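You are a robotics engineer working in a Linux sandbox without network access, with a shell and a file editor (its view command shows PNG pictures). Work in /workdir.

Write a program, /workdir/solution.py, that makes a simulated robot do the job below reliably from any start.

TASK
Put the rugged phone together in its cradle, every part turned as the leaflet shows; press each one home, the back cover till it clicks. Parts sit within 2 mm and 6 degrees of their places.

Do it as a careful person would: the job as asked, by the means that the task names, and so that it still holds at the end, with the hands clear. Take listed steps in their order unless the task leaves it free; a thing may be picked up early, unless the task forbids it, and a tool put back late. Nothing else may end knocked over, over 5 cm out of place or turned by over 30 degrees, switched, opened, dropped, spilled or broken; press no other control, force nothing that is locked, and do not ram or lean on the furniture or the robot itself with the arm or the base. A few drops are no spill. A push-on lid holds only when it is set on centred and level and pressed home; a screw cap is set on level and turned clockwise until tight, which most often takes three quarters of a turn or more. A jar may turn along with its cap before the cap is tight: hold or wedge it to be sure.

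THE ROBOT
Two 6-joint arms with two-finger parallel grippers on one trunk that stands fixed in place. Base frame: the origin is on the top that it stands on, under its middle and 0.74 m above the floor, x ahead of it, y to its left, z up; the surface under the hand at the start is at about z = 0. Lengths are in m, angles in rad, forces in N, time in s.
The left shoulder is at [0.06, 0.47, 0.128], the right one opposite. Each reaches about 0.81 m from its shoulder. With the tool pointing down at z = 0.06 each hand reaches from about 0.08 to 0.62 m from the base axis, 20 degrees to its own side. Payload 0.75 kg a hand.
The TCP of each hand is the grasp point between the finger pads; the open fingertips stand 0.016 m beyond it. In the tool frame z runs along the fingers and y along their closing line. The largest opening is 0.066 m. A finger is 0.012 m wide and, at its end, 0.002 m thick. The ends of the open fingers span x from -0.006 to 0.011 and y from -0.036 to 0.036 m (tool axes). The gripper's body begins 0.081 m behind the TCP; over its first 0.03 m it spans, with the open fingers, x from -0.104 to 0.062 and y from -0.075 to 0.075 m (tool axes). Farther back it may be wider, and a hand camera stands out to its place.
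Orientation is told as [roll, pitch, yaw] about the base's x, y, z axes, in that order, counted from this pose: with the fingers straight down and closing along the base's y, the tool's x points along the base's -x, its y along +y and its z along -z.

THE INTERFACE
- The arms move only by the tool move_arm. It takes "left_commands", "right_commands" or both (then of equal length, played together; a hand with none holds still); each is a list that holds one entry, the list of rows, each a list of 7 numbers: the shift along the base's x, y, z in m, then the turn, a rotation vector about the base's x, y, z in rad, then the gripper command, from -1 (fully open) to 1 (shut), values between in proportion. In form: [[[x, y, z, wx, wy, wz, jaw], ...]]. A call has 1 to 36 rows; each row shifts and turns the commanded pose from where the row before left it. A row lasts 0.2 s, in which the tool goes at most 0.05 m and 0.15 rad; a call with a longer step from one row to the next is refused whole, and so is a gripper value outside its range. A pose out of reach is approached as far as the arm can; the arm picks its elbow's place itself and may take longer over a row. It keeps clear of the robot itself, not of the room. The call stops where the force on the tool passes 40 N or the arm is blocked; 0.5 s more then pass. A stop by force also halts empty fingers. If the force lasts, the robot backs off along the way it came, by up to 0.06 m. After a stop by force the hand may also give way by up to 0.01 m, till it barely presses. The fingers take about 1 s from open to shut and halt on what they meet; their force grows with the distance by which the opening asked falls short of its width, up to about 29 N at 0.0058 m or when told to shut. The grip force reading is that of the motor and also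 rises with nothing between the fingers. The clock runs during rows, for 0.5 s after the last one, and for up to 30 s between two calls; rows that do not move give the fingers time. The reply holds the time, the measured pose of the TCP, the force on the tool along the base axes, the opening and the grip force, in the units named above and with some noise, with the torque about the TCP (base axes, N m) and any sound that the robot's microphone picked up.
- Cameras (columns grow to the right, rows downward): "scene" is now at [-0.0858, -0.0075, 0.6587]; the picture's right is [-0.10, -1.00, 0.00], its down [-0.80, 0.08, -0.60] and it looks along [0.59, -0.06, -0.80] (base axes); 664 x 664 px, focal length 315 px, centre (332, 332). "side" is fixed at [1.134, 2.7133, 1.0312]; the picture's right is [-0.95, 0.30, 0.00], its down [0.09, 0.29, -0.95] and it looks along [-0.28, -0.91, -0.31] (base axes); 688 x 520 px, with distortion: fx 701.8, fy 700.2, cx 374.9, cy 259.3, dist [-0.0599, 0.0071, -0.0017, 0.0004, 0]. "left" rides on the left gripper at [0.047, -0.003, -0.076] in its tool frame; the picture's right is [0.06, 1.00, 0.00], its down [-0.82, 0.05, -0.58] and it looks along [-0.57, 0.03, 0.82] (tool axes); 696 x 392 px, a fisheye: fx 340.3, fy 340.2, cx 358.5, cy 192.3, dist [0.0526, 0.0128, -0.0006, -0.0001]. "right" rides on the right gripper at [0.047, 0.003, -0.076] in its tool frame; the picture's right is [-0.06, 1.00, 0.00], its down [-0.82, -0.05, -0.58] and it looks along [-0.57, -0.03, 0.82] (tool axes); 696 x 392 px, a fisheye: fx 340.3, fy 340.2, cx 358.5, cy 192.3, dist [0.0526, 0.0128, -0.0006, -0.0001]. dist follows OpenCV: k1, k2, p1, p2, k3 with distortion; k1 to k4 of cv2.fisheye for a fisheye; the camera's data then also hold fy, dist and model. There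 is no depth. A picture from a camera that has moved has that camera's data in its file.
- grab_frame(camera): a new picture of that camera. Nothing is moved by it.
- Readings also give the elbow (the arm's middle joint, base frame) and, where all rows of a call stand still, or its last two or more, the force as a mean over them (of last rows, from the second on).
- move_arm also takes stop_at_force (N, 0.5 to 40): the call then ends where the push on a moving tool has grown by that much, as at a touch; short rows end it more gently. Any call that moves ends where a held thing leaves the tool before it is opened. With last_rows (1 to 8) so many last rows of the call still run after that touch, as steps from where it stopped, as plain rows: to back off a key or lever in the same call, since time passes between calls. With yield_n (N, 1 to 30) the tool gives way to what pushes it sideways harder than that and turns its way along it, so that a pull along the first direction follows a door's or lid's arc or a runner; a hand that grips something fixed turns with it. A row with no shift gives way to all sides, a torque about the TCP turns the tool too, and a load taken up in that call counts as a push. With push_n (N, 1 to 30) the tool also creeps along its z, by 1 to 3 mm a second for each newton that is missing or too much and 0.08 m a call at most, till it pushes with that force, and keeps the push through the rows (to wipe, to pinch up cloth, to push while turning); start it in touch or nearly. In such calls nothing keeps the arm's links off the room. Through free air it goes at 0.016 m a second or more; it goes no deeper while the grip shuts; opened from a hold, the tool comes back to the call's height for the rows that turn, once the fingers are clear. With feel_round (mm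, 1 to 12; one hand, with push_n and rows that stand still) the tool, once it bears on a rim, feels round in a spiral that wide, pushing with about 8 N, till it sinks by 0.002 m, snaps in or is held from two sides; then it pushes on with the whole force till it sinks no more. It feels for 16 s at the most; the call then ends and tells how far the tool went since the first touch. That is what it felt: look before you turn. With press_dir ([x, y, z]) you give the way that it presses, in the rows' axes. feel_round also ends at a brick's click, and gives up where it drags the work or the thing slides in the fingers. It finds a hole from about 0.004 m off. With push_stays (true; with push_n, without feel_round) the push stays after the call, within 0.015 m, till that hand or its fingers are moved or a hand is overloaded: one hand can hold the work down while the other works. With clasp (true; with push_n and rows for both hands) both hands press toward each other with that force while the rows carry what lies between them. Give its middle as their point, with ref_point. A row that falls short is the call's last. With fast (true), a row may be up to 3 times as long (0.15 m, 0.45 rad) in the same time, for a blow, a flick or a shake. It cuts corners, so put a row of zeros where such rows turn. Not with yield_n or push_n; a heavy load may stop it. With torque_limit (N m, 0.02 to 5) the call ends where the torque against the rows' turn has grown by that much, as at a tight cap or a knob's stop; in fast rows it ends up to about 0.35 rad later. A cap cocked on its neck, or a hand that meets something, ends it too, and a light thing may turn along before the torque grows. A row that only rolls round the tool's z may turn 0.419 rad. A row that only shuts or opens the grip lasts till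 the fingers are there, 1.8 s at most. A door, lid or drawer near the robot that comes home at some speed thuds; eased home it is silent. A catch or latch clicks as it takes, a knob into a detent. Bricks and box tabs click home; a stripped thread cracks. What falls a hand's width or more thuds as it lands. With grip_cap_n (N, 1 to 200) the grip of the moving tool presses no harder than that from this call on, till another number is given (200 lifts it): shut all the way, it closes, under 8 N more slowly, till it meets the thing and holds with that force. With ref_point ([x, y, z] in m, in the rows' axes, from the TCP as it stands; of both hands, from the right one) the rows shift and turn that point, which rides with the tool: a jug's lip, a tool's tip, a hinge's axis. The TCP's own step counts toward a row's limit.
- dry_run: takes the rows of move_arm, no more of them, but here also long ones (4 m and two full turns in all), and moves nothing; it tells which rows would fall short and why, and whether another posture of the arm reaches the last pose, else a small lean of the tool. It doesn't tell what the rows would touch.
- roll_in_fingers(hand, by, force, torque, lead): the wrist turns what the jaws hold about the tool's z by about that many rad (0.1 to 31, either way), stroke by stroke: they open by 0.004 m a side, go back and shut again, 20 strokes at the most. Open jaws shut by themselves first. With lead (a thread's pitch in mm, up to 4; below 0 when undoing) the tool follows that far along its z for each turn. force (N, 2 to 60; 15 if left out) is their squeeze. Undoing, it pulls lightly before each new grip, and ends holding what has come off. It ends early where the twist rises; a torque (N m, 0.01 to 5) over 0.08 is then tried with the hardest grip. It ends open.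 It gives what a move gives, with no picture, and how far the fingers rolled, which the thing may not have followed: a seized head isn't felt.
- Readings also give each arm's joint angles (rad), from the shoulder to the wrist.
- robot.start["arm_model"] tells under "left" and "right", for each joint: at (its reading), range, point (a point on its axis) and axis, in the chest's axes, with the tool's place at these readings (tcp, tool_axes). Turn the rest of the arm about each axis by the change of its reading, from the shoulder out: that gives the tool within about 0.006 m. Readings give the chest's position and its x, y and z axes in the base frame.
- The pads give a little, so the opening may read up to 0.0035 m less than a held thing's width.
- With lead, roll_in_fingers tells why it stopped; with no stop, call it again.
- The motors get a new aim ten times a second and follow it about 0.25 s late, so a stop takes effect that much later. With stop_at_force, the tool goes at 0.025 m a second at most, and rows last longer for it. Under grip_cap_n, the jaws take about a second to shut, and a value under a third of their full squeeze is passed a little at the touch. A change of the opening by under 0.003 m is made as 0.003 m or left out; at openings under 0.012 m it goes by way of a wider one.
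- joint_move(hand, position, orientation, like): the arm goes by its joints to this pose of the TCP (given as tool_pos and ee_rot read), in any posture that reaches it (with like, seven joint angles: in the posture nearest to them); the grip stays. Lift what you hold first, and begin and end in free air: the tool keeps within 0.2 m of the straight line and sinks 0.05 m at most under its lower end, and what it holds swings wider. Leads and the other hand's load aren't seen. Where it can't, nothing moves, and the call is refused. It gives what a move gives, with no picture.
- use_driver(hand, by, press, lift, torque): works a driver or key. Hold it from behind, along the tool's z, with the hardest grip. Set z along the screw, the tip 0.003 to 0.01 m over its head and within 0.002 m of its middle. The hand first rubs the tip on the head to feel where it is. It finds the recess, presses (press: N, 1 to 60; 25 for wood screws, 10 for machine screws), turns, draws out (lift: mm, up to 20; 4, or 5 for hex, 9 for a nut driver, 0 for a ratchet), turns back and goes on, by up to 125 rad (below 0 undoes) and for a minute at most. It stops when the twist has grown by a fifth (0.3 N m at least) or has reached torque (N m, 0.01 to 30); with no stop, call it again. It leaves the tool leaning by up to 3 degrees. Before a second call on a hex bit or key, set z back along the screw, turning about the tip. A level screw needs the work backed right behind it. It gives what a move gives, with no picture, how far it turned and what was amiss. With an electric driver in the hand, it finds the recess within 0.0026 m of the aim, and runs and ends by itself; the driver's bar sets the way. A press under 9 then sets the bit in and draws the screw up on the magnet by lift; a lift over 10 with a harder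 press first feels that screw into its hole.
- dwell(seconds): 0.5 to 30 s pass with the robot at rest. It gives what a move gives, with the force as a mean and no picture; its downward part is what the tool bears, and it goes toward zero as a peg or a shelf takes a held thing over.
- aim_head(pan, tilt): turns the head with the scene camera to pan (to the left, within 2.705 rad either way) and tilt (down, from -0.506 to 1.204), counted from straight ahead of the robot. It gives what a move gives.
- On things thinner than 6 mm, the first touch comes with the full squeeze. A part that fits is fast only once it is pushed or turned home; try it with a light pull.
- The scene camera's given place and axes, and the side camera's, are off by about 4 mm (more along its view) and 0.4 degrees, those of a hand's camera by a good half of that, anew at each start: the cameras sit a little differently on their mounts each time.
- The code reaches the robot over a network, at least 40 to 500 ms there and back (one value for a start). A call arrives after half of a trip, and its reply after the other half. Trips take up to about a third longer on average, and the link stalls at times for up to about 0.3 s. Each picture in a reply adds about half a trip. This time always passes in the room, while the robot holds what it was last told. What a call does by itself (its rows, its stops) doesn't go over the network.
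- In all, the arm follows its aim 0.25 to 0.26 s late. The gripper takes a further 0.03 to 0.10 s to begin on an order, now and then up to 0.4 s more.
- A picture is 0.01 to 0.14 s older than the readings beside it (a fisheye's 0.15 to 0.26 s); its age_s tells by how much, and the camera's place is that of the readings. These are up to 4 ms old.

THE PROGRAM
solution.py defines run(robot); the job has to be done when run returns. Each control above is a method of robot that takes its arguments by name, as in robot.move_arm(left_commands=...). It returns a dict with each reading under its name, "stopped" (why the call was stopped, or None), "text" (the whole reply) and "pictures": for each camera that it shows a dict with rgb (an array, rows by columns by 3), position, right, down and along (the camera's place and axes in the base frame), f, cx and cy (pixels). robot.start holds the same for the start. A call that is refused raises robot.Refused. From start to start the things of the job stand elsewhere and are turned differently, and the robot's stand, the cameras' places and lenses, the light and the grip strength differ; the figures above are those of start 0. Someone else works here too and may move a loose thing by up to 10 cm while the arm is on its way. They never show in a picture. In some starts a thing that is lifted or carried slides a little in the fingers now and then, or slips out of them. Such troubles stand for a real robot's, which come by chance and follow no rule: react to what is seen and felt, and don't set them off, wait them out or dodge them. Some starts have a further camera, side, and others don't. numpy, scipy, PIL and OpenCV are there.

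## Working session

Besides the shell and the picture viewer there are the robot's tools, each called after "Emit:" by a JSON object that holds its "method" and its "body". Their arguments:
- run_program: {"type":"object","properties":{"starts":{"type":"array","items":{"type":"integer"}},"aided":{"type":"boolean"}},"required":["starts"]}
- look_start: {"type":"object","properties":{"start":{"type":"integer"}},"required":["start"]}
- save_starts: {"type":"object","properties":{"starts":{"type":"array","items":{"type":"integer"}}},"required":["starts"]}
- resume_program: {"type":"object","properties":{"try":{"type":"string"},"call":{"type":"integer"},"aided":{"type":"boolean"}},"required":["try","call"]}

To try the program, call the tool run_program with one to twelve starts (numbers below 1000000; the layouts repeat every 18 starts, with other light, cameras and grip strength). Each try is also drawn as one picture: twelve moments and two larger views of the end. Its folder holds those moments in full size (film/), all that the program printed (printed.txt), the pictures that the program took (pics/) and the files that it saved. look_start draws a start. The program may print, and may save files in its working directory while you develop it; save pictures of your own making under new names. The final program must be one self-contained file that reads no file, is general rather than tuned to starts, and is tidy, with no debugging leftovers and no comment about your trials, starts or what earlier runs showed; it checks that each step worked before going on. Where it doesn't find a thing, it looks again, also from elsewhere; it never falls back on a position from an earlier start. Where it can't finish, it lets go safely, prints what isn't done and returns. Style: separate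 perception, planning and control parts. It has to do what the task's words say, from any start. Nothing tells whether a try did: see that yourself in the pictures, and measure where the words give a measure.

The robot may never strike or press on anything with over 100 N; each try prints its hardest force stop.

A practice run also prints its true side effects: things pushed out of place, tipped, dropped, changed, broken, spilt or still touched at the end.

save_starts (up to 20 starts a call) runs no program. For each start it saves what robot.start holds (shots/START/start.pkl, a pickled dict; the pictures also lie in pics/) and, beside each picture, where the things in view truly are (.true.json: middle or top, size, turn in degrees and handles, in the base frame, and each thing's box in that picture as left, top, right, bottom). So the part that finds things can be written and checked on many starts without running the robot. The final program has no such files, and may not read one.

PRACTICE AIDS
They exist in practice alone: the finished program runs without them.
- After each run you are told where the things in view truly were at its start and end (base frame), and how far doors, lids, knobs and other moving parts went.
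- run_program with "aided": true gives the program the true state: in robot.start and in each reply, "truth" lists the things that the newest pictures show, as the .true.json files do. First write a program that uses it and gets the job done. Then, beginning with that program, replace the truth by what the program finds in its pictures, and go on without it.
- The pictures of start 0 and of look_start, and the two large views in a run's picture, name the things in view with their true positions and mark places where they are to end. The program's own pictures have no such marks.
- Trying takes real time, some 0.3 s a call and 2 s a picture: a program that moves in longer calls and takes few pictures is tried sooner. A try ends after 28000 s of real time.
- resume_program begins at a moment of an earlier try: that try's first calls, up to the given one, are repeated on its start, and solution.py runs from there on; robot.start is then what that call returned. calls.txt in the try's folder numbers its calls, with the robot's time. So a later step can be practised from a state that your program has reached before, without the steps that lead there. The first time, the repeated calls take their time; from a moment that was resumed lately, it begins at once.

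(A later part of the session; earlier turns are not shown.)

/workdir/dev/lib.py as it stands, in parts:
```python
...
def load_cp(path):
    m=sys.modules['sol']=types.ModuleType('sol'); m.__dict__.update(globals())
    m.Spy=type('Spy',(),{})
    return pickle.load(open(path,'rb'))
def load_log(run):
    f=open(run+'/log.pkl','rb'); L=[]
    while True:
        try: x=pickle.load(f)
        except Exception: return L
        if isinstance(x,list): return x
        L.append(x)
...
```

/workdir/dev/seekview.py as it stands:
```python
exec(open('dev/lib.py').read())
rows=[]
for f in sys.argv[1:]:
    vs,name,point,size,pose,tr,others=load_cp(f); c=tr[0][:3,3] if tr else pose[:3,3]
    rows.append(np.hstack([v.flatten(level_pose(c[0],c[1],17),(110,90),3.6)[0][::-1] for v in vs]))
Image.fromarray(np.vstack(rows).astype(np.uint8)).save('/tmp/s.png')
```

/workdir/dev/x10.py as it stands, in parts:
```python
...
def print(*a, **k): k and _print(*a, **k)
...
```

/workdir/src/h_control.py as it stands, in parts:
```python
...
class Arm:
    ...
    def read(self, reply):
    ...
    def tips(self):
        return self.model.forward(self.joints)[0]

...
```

```bash
cd /workdir && python3 - <<'E'
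import cv2,numpy as np
a=[cv2.imread('runs/029_start36/ov%04d.png'%n) for n in (533,556,580,710,731,758)]
cv2.imwrite('/tmp/a.png',np.vstack([np.hstack(a[:3]),np.hstack(a[3:])]))
E
python3 dev/seekview.py runs/029_start36/seek0452.pkl runs/029_start36/seek0604.pkl runs/029_start35/seek1203.pkl;  sed -n '/^[0-9]* pick main board/,/DROPPED shield/p' runs/029_start36/notes.txt | grep 'DEPTH\|FELT\|HELDP\|SEATED\|HOME\|PRESSED\|DROPPED\| phone' | cut -c1-170
```

```text
77 DROPPED main board 0.52 (array([-103.,   59.,   10.]), 'tilt', 0)
112 phone 55.8 0.99 [ 0.04 -0.07 -0.04 -0.    0.   -0.06]
120 DEPTH main board 1.45 0.64 [-0.26  0.16] 7.9
125 phone 84.6 1.0 [ 0.47  0.36  0.04  0.    0.   -0.1 ]
125 SEATED main board 487.3 0.78 [ 0.28 -0.42  0.49 -0.25 -0.42  0.08] (array([ 0.53, -0.43, -0.04,  0.1 ]), 'tilt', 0)
136 PRESSED main board False [ 1.51  1.16  0.02  0.1  -0.18 -0.2 ] [-3.23 -1.55  7.32]
140 phone 82.8 0.99 [ 0.39  0.37  0.07  0.    0.01 -0.07]
140 SEATED main board 487.3 0.8 [-0.31 -0.6   0.7  -0.69  1.33 -0.01] (array([-0.39, -0.43, -0.08,  0.07]), 'tilt', 0)
140 HOME main board -0.02 0.7 1.49
173 DROPPED storage module 0.97 (array([-50., -14.,  19.]), 'tilt', 0)
236 phone 126.83 0.81 [ 0.19  0.1   0.06  0.02 -0.01 -0.02]
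245 DEPTH storage module 2.2 0.37 [-1.04 -0.18] 5.7
250 HELDPRESS storage module True [-0.25 -0.29  0.76 -0.48  0.84  0.71] [-2.57 -1.77  7.12]
285 DROPPED card reader 0.52 (array([-45.,  57.,  10.]), 'tilt', 30)
357 phone 145.43 0.84 [ 0.24  0.24 -0.02 -0.01  0.01 -0.14]
365 phone 148.53 0.81 [-0.49 -0.22  0.14  0.01 -0.02 -0.01]
374 phone 146.83 0.82 [-0.64 -0.35  0.16  0.01 -0.02  0.18]
382 phone 149.53 0.78 [-0.62 -0.54  0.28  0.01 -0.02  0.2 ]
393 DEPTH card reader 2.73 0.5 [ 0.04 -0.27] 4.8
395 HELDPRESS card reader True [-0.13 -0.36  0.52 -0.03  0.07  0.74] [-1.11 -0.94  3.88]
443 DROPPED shield can 0.83 (array([-54.,  44.,  10.]), 'tilt', 33)
```

View /tmp/a.png

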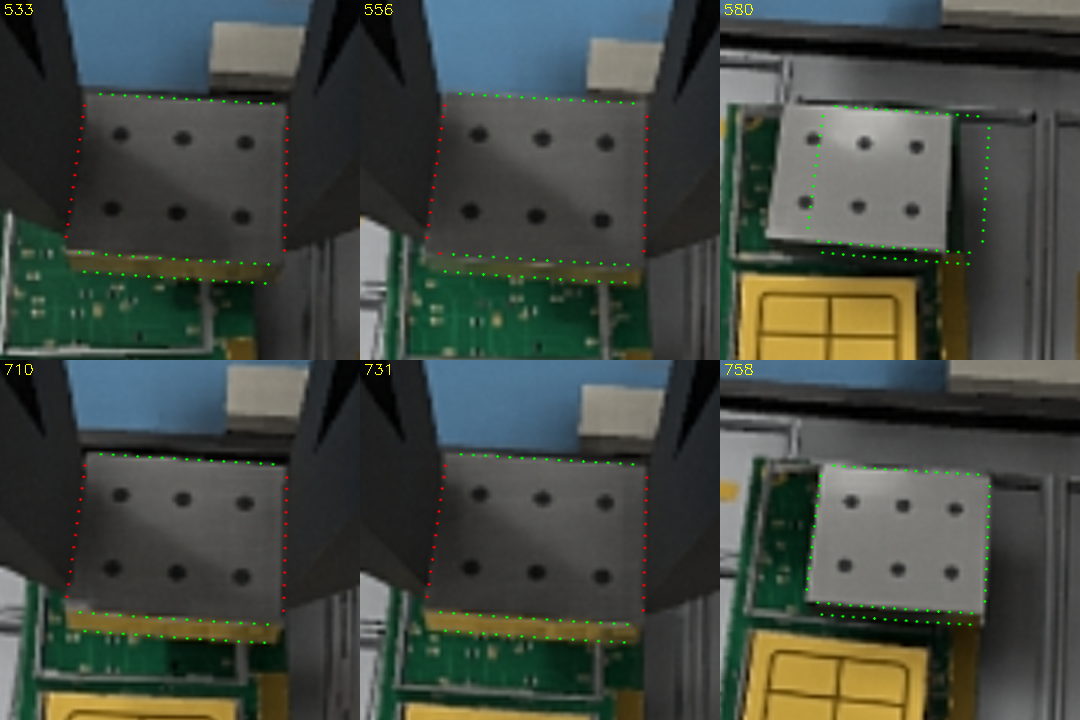

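View /tmp/s.png

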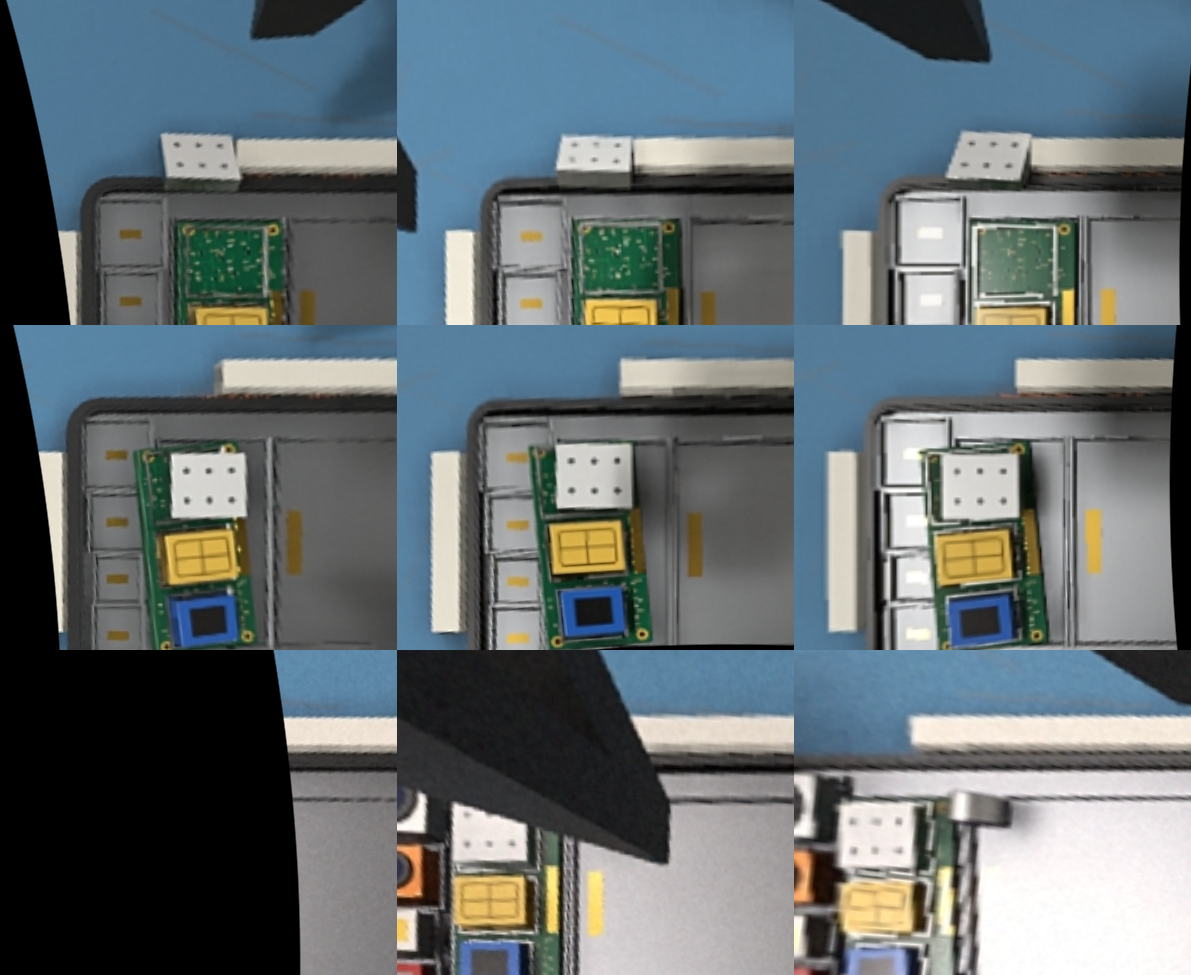

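```bash
cd /workdir && cat > /tmp/s.py <<'E'
exec(open('dev/lib.py').read())
run='runs/029_start36'; L=load_log(run)
job=load_cp(run+'/cp511.pkl')[0]; a=job.arms[0]; last=None
for n in list(range(505,546))+list(range(546,len(L),1)):
    name,kw,rep=L[n-1]
    if name=='move_arm': a.read(rep)
    T={t['name']:t for t in rep.get('truth') or []}
    m=T.get('phone main board'); s=(m['centre'],m['yaw'],m['tilt'],m['foot_top_z']) if m else None
    if n<546 and n>514 or (s and s!=last): print(n,name,a.tips[:3,3],a.force,a.opening,s if s!=last else '',rep.get('heard'))
    last=s or last
E
python3 /tmp/s.py | head -70 | cut -c1-200
```

```text
505 move_arm [-81.88  70.2   12.94] [0.1 0.  0.6] 33.9 ([0.309, 0.065, 0.017], -90.0, 0, [0.014, 0.019]) None
515 grab_frame [-46.34  15.15  33.77] [0.27 0.13 1.18] 18.9  None
516 move_arm [-46.37  15.23  30.37] [-0.1 -0.2 -0.3] 18.9  None
517 move_arm [-46.13  15.91  27.26] [ 1.8  -0.06  1.8 ] 18.9  None
518 move_arm [-45.63  15.89  25.05] [ 0.11 -0.4   1.3 ] 18.9  None
519 move_arm [-46.95  16.49  22.96] [ 0.1 -0.2  0.9] 18.9  None
520 move_arm [-47.55  16.19  22.05] [-0.5  -0.01  0.4 ] 18.9 ([0.31, 0.066, 0.017], -90.0, 0, [0.014, 0.019]) None
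521 move_arm [-48.48  15.46  42.1 ] [-0.71  0.29 -1.5 ] 18.9 ([0.309, 0.066, 0.017], -90.0, 0, [0.014, 0.019]) None
522 move_arm [-46.56  17.15  40.61] [-3.37 -1.27  0.3 ] 18.9  None
523 move_arm [-46.43  17.27  34.6 ] [0.03 0.2  1.29] 18.9  None
524 grab_frame [-46.43  17.27  34.6 ] [0.03 0.2  1.29] 18.9  None
525 move_arm [-46.59  17.03  29.98] [1.09 0.32 0.9 ] 18.9  None
526 move_arm [-46.78  15.92  27.08] [0.19 0.7  1.2 ] 18.9  None
527 move_arm [-46.97  14.31  24.57] [-0.02  1.    1.1 ] 18.9  None
528 move_arm [-47.1   14.51  23.68] [-0.29 -0.41  0.6 ] 18.9  None
529 move_arm [-47.13  14.38  22.58] [-0.2  0.2  1.5] 18.9  None
530 move_arm [-50.52  14.15  37.14] [-0.51  0.49 -1.9 ] 18.9 ([0.307, 0.07, 0.019], -85.0, 0, [0.016, 0.022]) None
531 move_arm [-46.04  15.49  43.5 ] [-3.04 -2.76 -0.2 ] 18.9  None
532 move_arm [-44.72  16.44  35.79] [-0.18 -0.04  1.3 ] 18.9  None
533 grab_frame [-44.72  16.44  35.79] [-0.18 -0.04  1.3 ] 18.9  None
534 move_arm [-46.51  15.93  31.28] [ 1.21 -0.68  2.1 ] 18.9  None
535 move_arm [-47.    16.21  27.77] [ 1.41 -0.27  0.7 ] 18.9  None
536 move_arm [-47.16  16.19  25.56] [ 0.9  -0.08  1.1 ] 18.9  None
537 move_arm [-47.05  16.28  24.26] [1.   0.02 1.1 ] 18.9  None
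538 move_arm [-47.18  16.48  23.26] [0.3  0.21 1.1 ] 18.9  None
539 move_arm [-47.45  16.37  22.45] [1.48 1.13 2.4 ] 18.9 ([0.307, 0.07, 0.019], -84.0, 7, [0.014, 0.024]) None
540 move_arm [-47.44  16.4   22.35] [0.89 0.62 4.9 ] 18.9 ([0.307, 0.069, 0.019], -84.0, 6, [0.014, 0.024]) None
541 move_arm [-47.34  16.4   22.25] [-0.6  -0.21  5.2 ] 18.9  None
542 move_arm [-46.48  16.82  22.24] [-0.8   0.18  6.2 ] 18.9  None
543 move_arm [-45.16  17.18  21.95] [0.46 0.51 6.24] 18.9 ([0.308, 0.067, 0.019], -84.0, 6, [0.014, 0.024]) None
544 move_arm [-44.96  17.48  21.95] [-3.22 -2.46  5.36] 18.9 ([0.309, 0.067, 0.019], -84.0, 6, [0.014, 0.024]) None
545 move_arm [-44.42  17.71  21.74] [-0.94 -0.93  5.65] 18.9 ([0.309, 0.067, 0.018], -85.0, 6, [0.014, 0.022]) None
546 move_arm [-44.99  17.45  21.85] [-1.27 -0.67  3.69] 18.9 ([0.309, 0.068, 0.018], -84.0, 6, [0.014, 0.023]) None
548 move_arm [-45.51  17.16  20.76] [ 1.54  0.53 15.95] 18.9 ([0.309, 0.068, 0.018], -84.0, 6, [0.013, 0.023]) None
549 move_arm [-45.59  17.17  20.55] [ 1.49  0.86 19.23] 18.9 ([0.309, 0.068, 0.018], -84.0, 6, [0.013, 0.022]) None
550 move_arm [-45.67  17.06  19.65] [ 1.4   0.38 23.81] 18.9 ([0.309, 0.068, 0.018], -84.0, 6, [0.014, 0.022]) None
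551 move_arm [-45.58  17.17  19.95] [-1.   -1.17 11.68] 18.9 ([0.309, 0.068, 0.018], -84.0, 6, [0.014, 0.023]) None
566 move_arm [-46.98  14.77  20.17] [-0.79 -0.72  7.2 ] 18.9 ([0.309, 0.068, 0.018], -84.0, 6, [0.014, 0.022]) None
567 move_arm [-47.72  14.55  20.26] [-0.09  0.4   6.23] 18.9 ([0.308, 0.069, 0.018], -84.0, 6, [0.014, 0.023]) None
568 move_arm [-47.62  14.65  20.26] [-2.91 -1.69  5.73] 18.9 ([0.309, 0.069, 0.018], -84.0, 6, [0.014, 0.023]) None
569 move_arm [-47.54  14.67  20.18] [-1.41 -0.53  4.7 ] 18.9 ([0.309, 0.068, 0.018], -84.0, 6, [0.014, 0.023]) None
571 move_arm [-47.48  14.6   20.07] [ 2.04  1.86 13.74] 18.9 ([0.309, 0.068, 0.018], -84.0, 6, [0.014, 0.022]) None
572 move_arm [-47.62  14.57  20.08] [-0.53  0.3  13.41] 18.9 ([0.309, 0.069, 0.018], -84.0, 6, [0.014, 0.022]) None
574 move_arm [-47.64  14.72  19.77] [ 1.06  1.04 24.16] 18.9 ([0.309, 0.069, 0.018], -85.0, 6, [0.014, 0.022]) None
576 move_arm [-47.32  14.79  20.18] [-0.72 -0.51  4.53] 18.9 ([0.309, 0.068, 0.018], -85.0, 6, [0.014, 0.022]) None
577 move_arm [-47.55  14.59  20.39] [-1.27 -0.8   1.87] 25.8 ([0.309, 0.071, 0.019], -85.0, 3, [0.015, 0.022]) None
578 move_arm [-48.2   14.67  34.12] [-0.29 -0.31 -1.9 ] 25.8 ([0.309, 0.072, 0.018], -84.0, 6, [0.014, 0.023]) None
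588 move_arm [-46.68  16.87  24.56] [ 0.89  1.73 10.87] 0.0 ([0.309, 0.072, 0.018], -84.0, 7, [0.014, 0.023]) None
591 move_arm [-46.7   16.87  24.35] [ 0.7   1.32 19.87] 0.0 ([0.308, 0.072, 0.018], -84.0, 7, [0.014, 0.023]) None
593 move_arm [-46.57  16.9   24.64] [-3.67 -1.76  9.93] 0.0 ([0.309, 0.072, 0.018], -84.0, 7, [0.014, 0.023]) None
594 move_arm [-46.34  17.06  24.75] [-3.09 -1.99  1.75] 0.0 ([0.309, 0.071, 0.018], -84.0, 7, [0.014, 0.023]) None
618 move_arm [-49.49  15.55  24.44] [ 0.8  -0.08  7.8 ] 30.900000000000002 ([0.309, 0.071, 0.018], -84.0, 6, [0.014, 0.023]) None
619 move_arm [-49.25  15.64  24.53] [-0.29 -0.31  4.5 ] 30.900000000000002 ([0.309, 0.071, 0.018], -85.0, 6, [0.014, 0.023]) None
631 move_arm [-49.4   15.98  24.54] [-0.6  -0.11  4.5 ] 30.599999999999998 ([0.309, 0.071, 0.018], -85.0, 6, [0.014, 0.022]) None
633 move_arm [-49.06  16.07  24.53] [-1.11  0.48  3.6 ] 30.599999999999998 ([0.309, 0.07, 0.018], -85.0, 6, [0.014, 0.022]) None
634 move_arm [-49.28  14.51  43.26] [ 0.77  1.52 -2.1 ] 30.599999999999998 ([0.309, 0.07, 0.018], -85.0, 6, [0.014, 0.023]) None
643 move_arm [-48.52  16.03  24.85] [ 0.9  -0.08  3.  ] 30.599999999999998 ([0.309, 0.07, 0.018], -85.0, 6, [0.014, 0.022]) None
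645 move_arm [-48.23  16.18  24.7 ] [1.89 0.64 4.  ] 30.900000000000002 ([0.309, 0.07, 0.018], -86.0, 6, [0.014, 0.022]) None
646 move_arm [-48.9  17.7  25.2] [1.22 1.09 1.4 ] 36.6 ([0.309, 0.07, 0.018], -85.0, 5, [0.014, 0.022]) None
647 move_arm [-51.15  16.2   57.48] [-0.4   0.09 -1.9 ] 36.900000000000006 ([0.309, 0.071, 0.018], -85.0, 5, [0.014, 0.022]) None
669 move_arm [-49.72  14.67  22.4 ] [-1.11 -0.67  0.  ] 18.9 ([0.309, 0.068, 0.018], -87.0, 5, [0.014, 0.022]) None
670 move_arm [-49.86  13.97  39.73] [ 0.2   0.13 -1.21] 18.9 ([0.309, 0.069, 0.018], -86.0, 5, [0.014, 0.022]) None
717 move_arm [-46.93  15.92  22.56] [ 0.5  -0.19  0.6 ] 18.9 ([0.309, 0.069, 0.018], -86.0, 6, [0.014, 0.022]) None
719 move_arm [-46.06  15.82  21.44] [-0.01  0.7   1.6 ] 18.9 ([0.309, 0.069, 0.018], -87.0, 6, [0.014, 0.022]) None
722 move_arm [-45.92  16.01  21.34] [ 1.77  1.69 11.74] 18.9 ([0.309, 0.068, 0.018], -87.0, 6, [0.014, 0.022]) None
726 move_arm [-45.58  16.1   19.83] [-2.85 -2.55  8.78] 18.9 ([0.31, 0.068, 0.018], -87.0, 6, [0.014, 0.022]) None
728 move_arm [-43.75  17.43  44.96] [ 1.39  0.73 -1.2 ] 18.9 ([0.309, 0.068, 0.018], -87.0, 5, [0.014, 0.022]) None
742 move_arm [-46.49  15.85  20.54] [0.37 1.31 1.3 ] 18.9 ([0.309, 0.068, 0.018], -87.0, 6, [0.014, 0.022]) None
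744 move_arm [-46.29  15.95  20.24] [0.1 0.1 6.1] 18.9 ([0.31, 0.068, 0.018], -88.0, 6, [0.014, 0.022]) None
745 move_arm [-47.06  16.28  19.96] [ 0.23 -0.03  6.26] 18.9 ([0.31, 0.071, 0.018], -88.0, 7, [0.014, 0.023]) None
```

```bash
cd /workdir; ls; wc -l src/*; cat build.sh
```

```text
build.sh
dev
keep
pics
runs
shots
solution.py
src
start0
  155 src/a_geometry.py
  140 src/b_model.py
  177 src/c_vision.py
  189 src/d_find.py
  112 src/e_hand.py
  183 src/f_locate.py
  163 src/f_stray.py
  170 src/g_plan.py
  245 src/h_control.py
  172 src/i_lookout.py
  276 src/j_job.py
   13 src/z_run.py
 1995 total
#!/bin/sh
cd /workdir; if [ -n "$1" ]; then cat src/[a-y]_*.py dev/hook.py "$@" > solution.py; else cat src/[a-z]_*.py | grep -v '# dev$' > solution.py; fi
python3 -m py_compile solution.py; rm -rf __pycache__
```

```bash
cd /workdir; cat src/h_control.py src/g_plan.py
```

```text
# ======================================================================================
# Control
# ======================================================================================

TOUCH = 5.5


class Setback(Exception):
    """A step that did not work out and may be tried again."""


class Play:
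    """Each joint sticks within a band around its aim. This tracks the band and the aim's place in it."""
    WIDTH = np.array([4.0, 13.0, 7.0, 3.0, 1.5, 5.0]) / 1000
    JITTER = np.array([0.8, 1.2, 1.5, 1.0, 3.0, 1.5]) / 1000

    def __init__(self):
        self.slack, self.width = np.zeros(6), self.WIDTH.copy()
        self.covariance = np.array([np.diag([width, 0.3 * width]) ** 2 for width in self.WIDTH])

    def doubt(self):
        self.covariance[:, 0, 0], self.covariance[:, 0, 1], self.covariance[:, 1, 0] = (3 * self.WIDTH) ** 2, 0.0, 0.0

    def forget(self):
        self.slack[:] = 0.0
        self.doubt()

    def update(self, aimed, moved, last_run):
        """last_run is how far each joint was meant to go since it last turned back."""
        self.slack += aimed - moved
        self.covariance[:, 0, 0] += (0.05 * np.abs(moved).max()) ** 2 + 0.0004 ** 2
        self.covariance[:, 1, 1] += (0.01 * self.WIDTH) ** 2
        for joint in range(6):
            side = np.sign(last_run[joint])
            if not (abs(last_run[joint]) > 0.01 or side * moved[joint] > 0.001):
                side = np.sign(self.slack[joint])
                if abs(self.slack[joint]) < self.width[joint]:
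                    continue
            row, covariance = np.array([1.0, -side]), self.covariance[joint]
            gain = covariance @ row / (row @ covariance @ row + self.JITTER[joint] ** 2)
            change = gain * (side * self.width[joint] - self.slack[joint])
            self.slack[joint] += change[0]
            self.width[joint] += change[1]
            covariance -= np.outer(gain, row @ covariance)
        self.width = np.clip(self.width, 0.4 * self.WIDTH, 2.0 * self.WIDTH)
        self.slack = np.clip(self.slack, -self.width, self.width)


class Arm:
    """One arm, steered by the pose of the point between its fingertips."""
    STIFFNESS = np.array([52.0, 330.0, 175.0, 50.0, 90.0, 50.0]) * 1000

    def __init__(self, robot, name, base):
        self.robot, self.name, self.side = robot, name, -1 if name == "left" else 1
        self.chain = Chain(robot.start["arm_model"][name], np.array(robot.start["chest position"]))
        self.base, self.play, self.jaw, self.snaps = base, Play(), -1.0, 0
        self.read(robot.start)
        tips = self.chain.forward(self.joints)[0] @ TIP
        self.model = HandModel(self.chain, base, inverse(tips) @ camera_pose(robot.start["pictures"][name]))

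    def read(self, reply):
        own = {key[len(self.name) + 1:]: value for key, value in reply.items() if key.startswith(self.name)}
        axes = Rotation.from_euler("xyz", own["ee_rot"]).as_matrix() * (-1, 1, -1)
        self.joints = self.chain.solve(make_pose(1000 * np.array(own["tool_pos"]), axes),
                                       np.array(own["joint angles"])[Chain.JOINTS])
        self.opening = 1000 * own["grip_width"]
        self.force = self.base[:3, :3] @ own.get("mean force", own["force"])
        self.reply = reply  # dev

    @property
    def tips(self):
        return self.model.forward(self.joints)[0]

    def miss(self, target):
        return step_between(self.tips, target)

    def send(self, steps, **options):
        """Plays steps, given in the base's axes, and counts the snaps that are heard meanwhile."""
        rows = [[*(float(v) for v in np.r_[step[:3] / 1000, step[3:]]), self.jaw] for step in steps]
        try:
            reply = self.robot.move_arm(**{self.name + "_commands": [rows]}, **options)
        except self.robot.Refused as refusal:
            raise Setback(f"a move of the {self.name} arm was refused: {refusal}") from refusal
        self.read(reply)
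        heard = str(reply.get("heard"))
        self.snaps += heard.count("snap") + heard.count("click")
        if reply["stopped"]:
            self.play.forget()
        if reply["stopped"] and "feel_round" not in options:
            raise Setback(f"the {self.name} arm was stopped: {reply['stopped']}")

    def aim(self, joints, slack):
        """What the motors have to aim at for the joints to stand there against their weight."""
        points = self.chain.forward(joints)[2]
        reach = np.linalg.norm((points[4] - points[1])[:2])
        return joints + slack + np.array([0, 13 - 0.06 * reach, -15, 0, 0, 0]) / 1000

    def steer(self, aims, rest):
        poses = [self.chain.forward(aim)[0] for aim in aims]
        self.send([step_between(*pair) for pair in zip(poses, poses[1:])] + [np.zeros(6)] * rest)

    def follow(self, targets, rest):
        """Goes through joint targets, a row each, taking up the play wherever a joint turns back."""
        start, place, slack = self.joints, self.joints, self.play.slack
        aims, last_run = [self.aim(place, slack)], np.zeros(6)
        for target in targets:
            way = np.where(abs(target - place) > 0.002, target - place, 0.0)
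            last_run = np.where(way * last_run < 0, way, last_run + way)
            place, slack = place + way, np.where(way != 0, np.sign(way) * self.play.width, slack)
            aims.append(self.aim(place, slack))
        self.steer(aims, rest)
        self.play.update(place + slack - start - self.play.slack, self.joints - start, last_run)

    def line(self, step, pace):
        """Joint targets along a straight step, easing in and out, up to so many millimetres apart."""
        start, targets = self.tips, [self.joints]
        count = int(1.5 * max(np.linalg.norm(step[:3]), 250 * np.linalg.norm(step[3:])) / pace) + 2
        for phase in np.arange(1, count + 1) / count:
            targets.append(self.model.solve(nudged(start, step * phase ** 2 * (3 - 2 * phase)), targets[-1]))
        return targets[1:]

    def move(self, target, pace=25.0, rest=1):
        """Goes straight to a pose, turning the long way round where the wrist would meet its limit."""
        step = self.miss(target)
        targets = self.line(step, pace)
        if abs(targets[-1][5]) > np.pi:
            step[3:] -= 2 * np.pi * unit(step[3:])
            targets = self.line(step, pace)
        for batch in np.array_split(targets, len(targets) // 32 + 1):
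            self.follow(batch, rest)

    def rise(self, height, rest=1):
        if height > self.tips[2, 3]:
            self.move(shifted(self.tips, z=height - self.tips[2, 3]), 6.0, rest)

    def park(self):
        """Goes up and aside, out of the other arm's way."""
        place = downward(self.side * 330, 0, 180)
        if np.linalg.norm(self.miss(place)[:3]) > 30:
            self.rise(60)
            self.move(place)

    def slopes(self):
        """The level directions out from the shoulder and round it, and the joints' rates for those and up."""
        tips, axes, points = self.model.forward(self.joints)
        outwards = unit((points[4] - points[1]) * (1, 1, 0))
        ways = np.array([outwards, np.cross(UP, outwards), UP])
        return ways, np.linalg.solve(twists(axes, points, tips[:3, 3]), np.r_[ways.T, np.zeros((3, 3))]).T

    def cone(self):
        """The least and most way outwards per way down at which neither shoulder nor elbow turns back."""
        outwards, _, up = self.slopes()[1]
        bounds = up[1:3] / outwards[1:3]
        return max([-0.6, *bounds[bounds < 0]]), min([0.6, *bounds[bounds > 0]])

    def slant(self):
        """The level part, per way down, of the descent that leaves most room to steer."""
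        return self.slopes()[0][0, :2] * np.mean(self.cone())

    def over(self, target, height):
        """The pose at a height from which that descent leads to the target."""
        return shifted(target, *(-height * self.slant()), height)

    def hover(self, target, height, turn=0.012):
        """Comes to stand over a pose, with the joints already bearing the way they go down to it."""
        for _ in range(4):
            miss = self.miss(self.over(target, height + 8))
            if np.linalg.norm(miss[:2]) < 2.0 and -6 < miss[2] < 3 and np.linalg.norm(miss[3:]) < turn:
                break
            self.move(self.over(target, height + 8), pace=10)
            note("hover", self.miss(self.over(target, height + 8)) * DEG)  # dev
        ways, miss = self.slopes()[0], self.miss(self.over(target, height))
        outwards = ways[0] @ miss[:3]
        slant = np.mean(self.cone()) + np.array([-0.3, 0.3]) * np.ptp(self.cone())
        miss[:3] += ways[0] * (np.clip(outwards, *sorted(-miss[2] * slant)) - outwards)
        self.follow(self.line(miss, 8.0), rest=2)

    def shift(self, sideways, down):
        """A small step without turning, which the arm makes most evenly. It takes up the waist's play."""
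        start, (ways, rates) = self.joints, self.slopes()
        outwards, across = ways[:2, :2] @ sideways
        way = np.array([np.clip(outwards, *sorted(down * np.array(self.cone()))), across, -down])
        wanted = way @ rates
        if abs(wanted[0]) > 0.0003:
            way[1] += 0.7 * (np.sign(wanted[0]) * self.play.width[0] - self.play.slack[0]) / rates[1, 0]
        turn = self.chain.forward(start)[0][:3, :3] @ self.tips[:3, :3].T
        self.send([np.r_[turn @ (way @ ways), 0, 0, 0] / 2] * 2)
        self.play.update(way @ rates, self.joints - start, wanted)

    def glide(self, target, within=0.3):
        """Sinks to a pose in ever shorter steps, steering sideways on the way, unless it meets something."""
        for _ in range(20):
            miss = self.miss(target)[:3]
            if miss[2] > -within or self.force[2] > TOUCH:
                break
            down, slant = min(4.0, 0.25 - 0.4 * miss[2]), self.slant()
            astray = miss[:2] + slant * miss[2]
            self.shift(slant * down + astray * np.clip(abs(astray), 0.5, 0.9), down)
        return self.miss(target)

    def sink(self, target):
        """Lowers the hand until it bears lightly on something; tells how high over the target that is."""
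        top, sent = self.tips[2, 3], 0.0
        while sent - (top - self.tips[2, 3]) < 2.0 and self.force[2] < TOUCH and sent < 8:
            self.shift(0.5 * self.miss(target)[:2], 0.9)
            sent += 0.9
        return -self.miss(target)[2]

    def rest(self):
        """Puts the aims of shoulder and elbow in the middle of their play, so that the hand cannot slump."""
        slack = self.play.slack.copy()
        self.play.slack[1:3] = 0.0
        self.steer(self.aim(self.joints, np.linspace(slack, self.play.slack, 3)), rest=0)

    def bear(self, force):
        """Winds the joints up or down so that the hand, resting on something, presses straight down."""
        tips, axes, points = self.model.forward(self.joints)
        outwards = self.slopes()[0][0]
        excess = UP * (self.force[2] - force) + 0.7 * outwards * (outwards @ self.force)
        change = excess @ twists(axes, points, tips[:3, 3])[:3] / self.STIFFNESS
        wound = -self.force[2] * twists(axes, points, tips[:3, 3])[2] / self.STIFFNESS
        self.steer(self.aim(self.joints, self.play.slack) + np.linspace(wound, wound + change, 4), rest=3)

    def feel_for_pocket(self):
        self.send([np.zeros(6)] * 2, push_n=5, feel_round=2.5, press_dir=[0.0, 0.0, -1.0])
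        self.send([np.zeros(6)] * 3)
        self.play.doubt()

    def set_opening(self, opening):
        """The fingers go to this opening with the next move."""
        self.jaw = float(np.clip(1 - 2 * opening / FULL_OPENING, -1, 1))

    def open_to(self, opening):
        self.set_opening(opening)
        self.send([np.zeros(6)] * 3)

    def picture(self):
        return self.robot.grab_frame(camera=self.name)["pictures"][self.name]

    def look(self):
        """A new view from the hand, and the covariance of its pose."""
        pose, covariance = self.model.camera(self.joints)
        return hand_view(self.picture(), pose, self.model.mount, self.opening), covariance


# ======================================================================================
# Planning
# ======================================================================================

LEAN_BACK, LEAN_OVER = np.radians(32), np.radians(-42)


def cost_of(option):
    return option[0]


def downward(x, y, z, yaw=0.0, tilt=0.0):
    """Fingertips pointing down. At yaw 0 they close along x, with the camera on the robot's side.

    Tilt raises the camera. Near the mat, the gripper's body leaves room from LEAN_BACK to LEAN_OVER.
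    """
    axes = np.array([(0, -1, 0), (-1, 0, 0), (0, 0, -1)], float).T
    return make_pose((x, y, z), rotation((0, 0, yaw)) @ axes @ rotation((0, tilt, 0)))


def upright(tips, position):
    """Fingertips pointing down at a position, closing the same way as the given ones."""
    return downward(*position, np.arctan2(-tips[1, 1], -tips[0, 1]))


def posture(model, pose):
    """The joint angles for a pose of the fingertips, and how awkward they are.

    That is infinite out of reach, near a joint's limit, and where the wrist is so straight that it may flip over.
    """
    joints = model.solve(pose, model.chain.rest)
    joints[5] = wrapped(joints[5])
    tips, _, points = model.forward(joints)
    shoulder, elbow, wrist = points[[1, 2, 4]]
    stretch = np.linalg.norm(wrist - shoulder) / (np.linalg.norm(elbow - shoulder) + np.linalg.norm(wrist - elbow))
    margin = np.min((joints[:, None] - model.chain.limits) * (1, -1))
    if margin < 0.15 or stretch > 0.985 or joints[4] < 0.6 or np.linalg.norm(step_between(tips, pose)) > 0.5:
        return joints, np.inf
    return joints, (max(0.0, stretch - 0.86) / 0.02) ** 2 + (joints[5] / 2) ** 2


def finger_room(tips, width, obstacles):
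    """What the lack of room costs fingers at a pose around a part of that width, and how far they may open."""
    options = []
    for margin in (14, 10, 7):
        opening = min(FULL_OPENING, width + margin)
        points = [(x * (6 + 0.2 * up), side * y, -up) for x in (-1, 0, 1) for side in (1, -1) for up in (0, 4, 8)
                  for y in np.linspace(width / 2 + 1, opening / 2 + 3 + 0.45 * up, 4)]
        options.append(((14 - margin) / 2 + 30 * depths(apply(tips, points), obstacles).max(), opening))
    return min(options, key=cost_of)


def finger_height(held):
    """How high over a held part's foot the fingers end. Low ones come to rest on the fences before it is home."""
    return apply(inverse(held), [(5, 0, 0), (-5, 0, 0)])[:, 2].min()


def fitting_way(part):
    """The way of holding that has room in the phone: the closing line's angle in degrees, and its offset."""
    return 90 * part.grip_axis, 0


def all_ways(part):
    if part.handle.round:
        return [(angle, 0) for angle in (0, 45, 90, 135)]
    return [(angle, offset) for angle, side in ((0, part.handle.width), (90, part.handle.length))
            for offset in (0, 3, -3, 6, -6, 12, -12) if abs(offset) <= side / 2]


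@dataclass
class Grasp:
    """A way to take a part.

    hold is the fingertips' pose in the part's frame, width the part's between them, depth their reach below its top.
    """
    way: tuple
    hold: np.ndarray
    width: float
    opening: float
    depth: float
    cramped: bool
    arm: "Arm" = None


def easiest(arms, options, places):
    """Of some grasps with their costs, the best one and its arm, counting the postures at the part's places."""
    least, best = np.inf, None
    for (cost, grasp), arm in product(sorted(options, key=cost_of), arms):
        if cost < least:
            cost += sum(posture(arm.model, shifted(place @ grasp.hold, z=20))[1] for place in places)
            if cost < least:
                least, best = cost, replace(grasp, arm=arm)
    return best


def plan_grasp(arms, part, pose, goal, obstacles, ways):
    """The grasp with which a part is best taken from a pose to a goal; ways gives each way's extra cost."""
    options = []
    for way, turn, tilt in product(ways, (0, np.pi), np.radians((0, 4, -4, 8, -8, 13, -13, 19, -19, 26, -26))):
        height = part.grip_height + 5 * abs(np.sin(tilt))
        hold = level_pose(0, 0, 0, np.radians(way[0])) @ downward(0, way[1], height, turn, tilt)
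        width = part.handle.width if way[0] else part.handle.length
        leans = np.array([tilt_of(place @ hold) for place in (pose, goal)])
        if width < FULL_OPENING - 6 and leans.max() < LEAN_BACK:
            cramp, opening = finger_room(pose @ hold, width, obstacles)
            cost = ways[way] + abs(way[1]) + np.mean((np.degrees(leans) / 5) ** 2) + cramp
            options.append((cost, Grasp(way, hold, width, opening, part.size[2] - part.grip_height, cramp > 0)))
    return easiest(arms, options, (pose, goal))


def plan_tipping(arms, part, pose, obstacles, failures):
    """The grasp on a tumbled part that brings it nearest to upright once the hand has leant over."""
    options, obstacles = [], [*obstacles, (np.eye(4), (1000, 1000, MAT_TOP + 1))]
    for angle, lean, lift in product(range(0, 360, 10 if part.body.round else 90), (1.0, 0.7, 0.3, 0.0), range(6)):
        closing = (pose @ level_pose(0, 0, 0, np.radians(angle)))[:3, 0]
        down = unit(closing * closing[2] - UP)
        axes = np.c_[np.cross(closing, down), closing, down] @ rotation((0, lean * LEAN_BACK, 0))
        tips = make_pose(apply(pose, part.middle) + lift * UP, axes)
        hold, width = inverse(pose) @ tips, part.body.width if angle % 180 else part.body.length
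        depth = part.heights(pose)[1] - tips[2, 3] + 5 * np.sin(lean * LEAN_BACK)
        if abs(closing[2]) < 0.4 and width < FULL_OPENING - 6 and depth > 2.5:
            cramp, opening = finger_room(tips, width, obstacles)
            left = np.degrees(np.arccos((downward(0, 0, 0, 0, LEAN_OVER) @ inverse(hold))[2, 2]))
            cost = left / 2 + 30 * abs(closing[2]) - width + 2 * lift + cramp + 25 * failures[angle]
            options.append((cost, Grasp(angle, hold, width, opening, depth, cramp > 0)))
    return easiest(arms, options, (pose,))


def laying_holds(part, held):
    """The fingertips' pose from the spot where they lay a part down, then any that they will need there next.

    It is laid level if the hand can lean that far. Otherwise it is tipped as far as the hand leans over.
    """
    if -held[2, 2] > np.cos(LEAN_BACK):
        return [inverse(held)]
    hold = downward(0, 0, 0, 0, LEAN_OVER)
    return [shifted(hold, z=-part.heights(hold @ held)[0]), downward(0, 0, 5, 0, LEAN_BACK)]


def free_spot(model, part, pose, holds, obstacles):
    """The nearest pose on the mat at which a held part has room all round and the arm is at ease."""
    def distance(spot):
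        return np.hypot(*(spot[:2] - pose[:2, 3])) + 50 * abs(wrapped(spot[2] - yaw_of(pose)))

    half = part.size[:2] / 2 + (5 if part is COVER else 16)
    footprint = [(x, y, 0) for x, y in product(*(np.linspace(-h, h, int(h / 3) + 2) for h in half))]
    grid = product(np.arange(-320, 321, 15), np.arange(-80, 141, 15), (yaw_of(pose), np.pi / 2, -np.pi / 2))
    for x, y, yaw in sorted(grid, key=distance):
        spot = level_pose(x, y, MAT_TOP, yaw)
        if (on_mat(outline(part, spot, 3.0)) and not depths(apply(spot, footprint), obstacles).any()
                and all(posture(model, shifted(spot @ hold, z=20))[1] < 4 for hold in holds)):
            return spot
    return None


def plan_circle(arms, point, distance):
    """The arm that best looks at a point from three sides, and the poses of its fingertips for that."""
    def view_from(arm, yaw, tilt):
        pose = downward(point[0], min(point[1], 170), RISER_TOP, yaw, np.radians(tilt)) @ make_pose((12, 0, -distance))
        return posture(arm.model, pose)[1] + (tilt / 8) ** 2, pose

    plans = []
    for arm in arms:
        sides = [min((view_from(arm, yaw, tilt) for tilt in (0, 10, -10, 20, -20)), key=cost_of)
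                 for yaw in (-1.5, 0.0, 1.5)]
        poses = [pose for cost, pose in sides if np.isfinite(cost)]
        plans.append((sum(min(cost, 100) for cost, _ in sides), arm, poses))
    return min(plans, key=cost_of)[1:]
```

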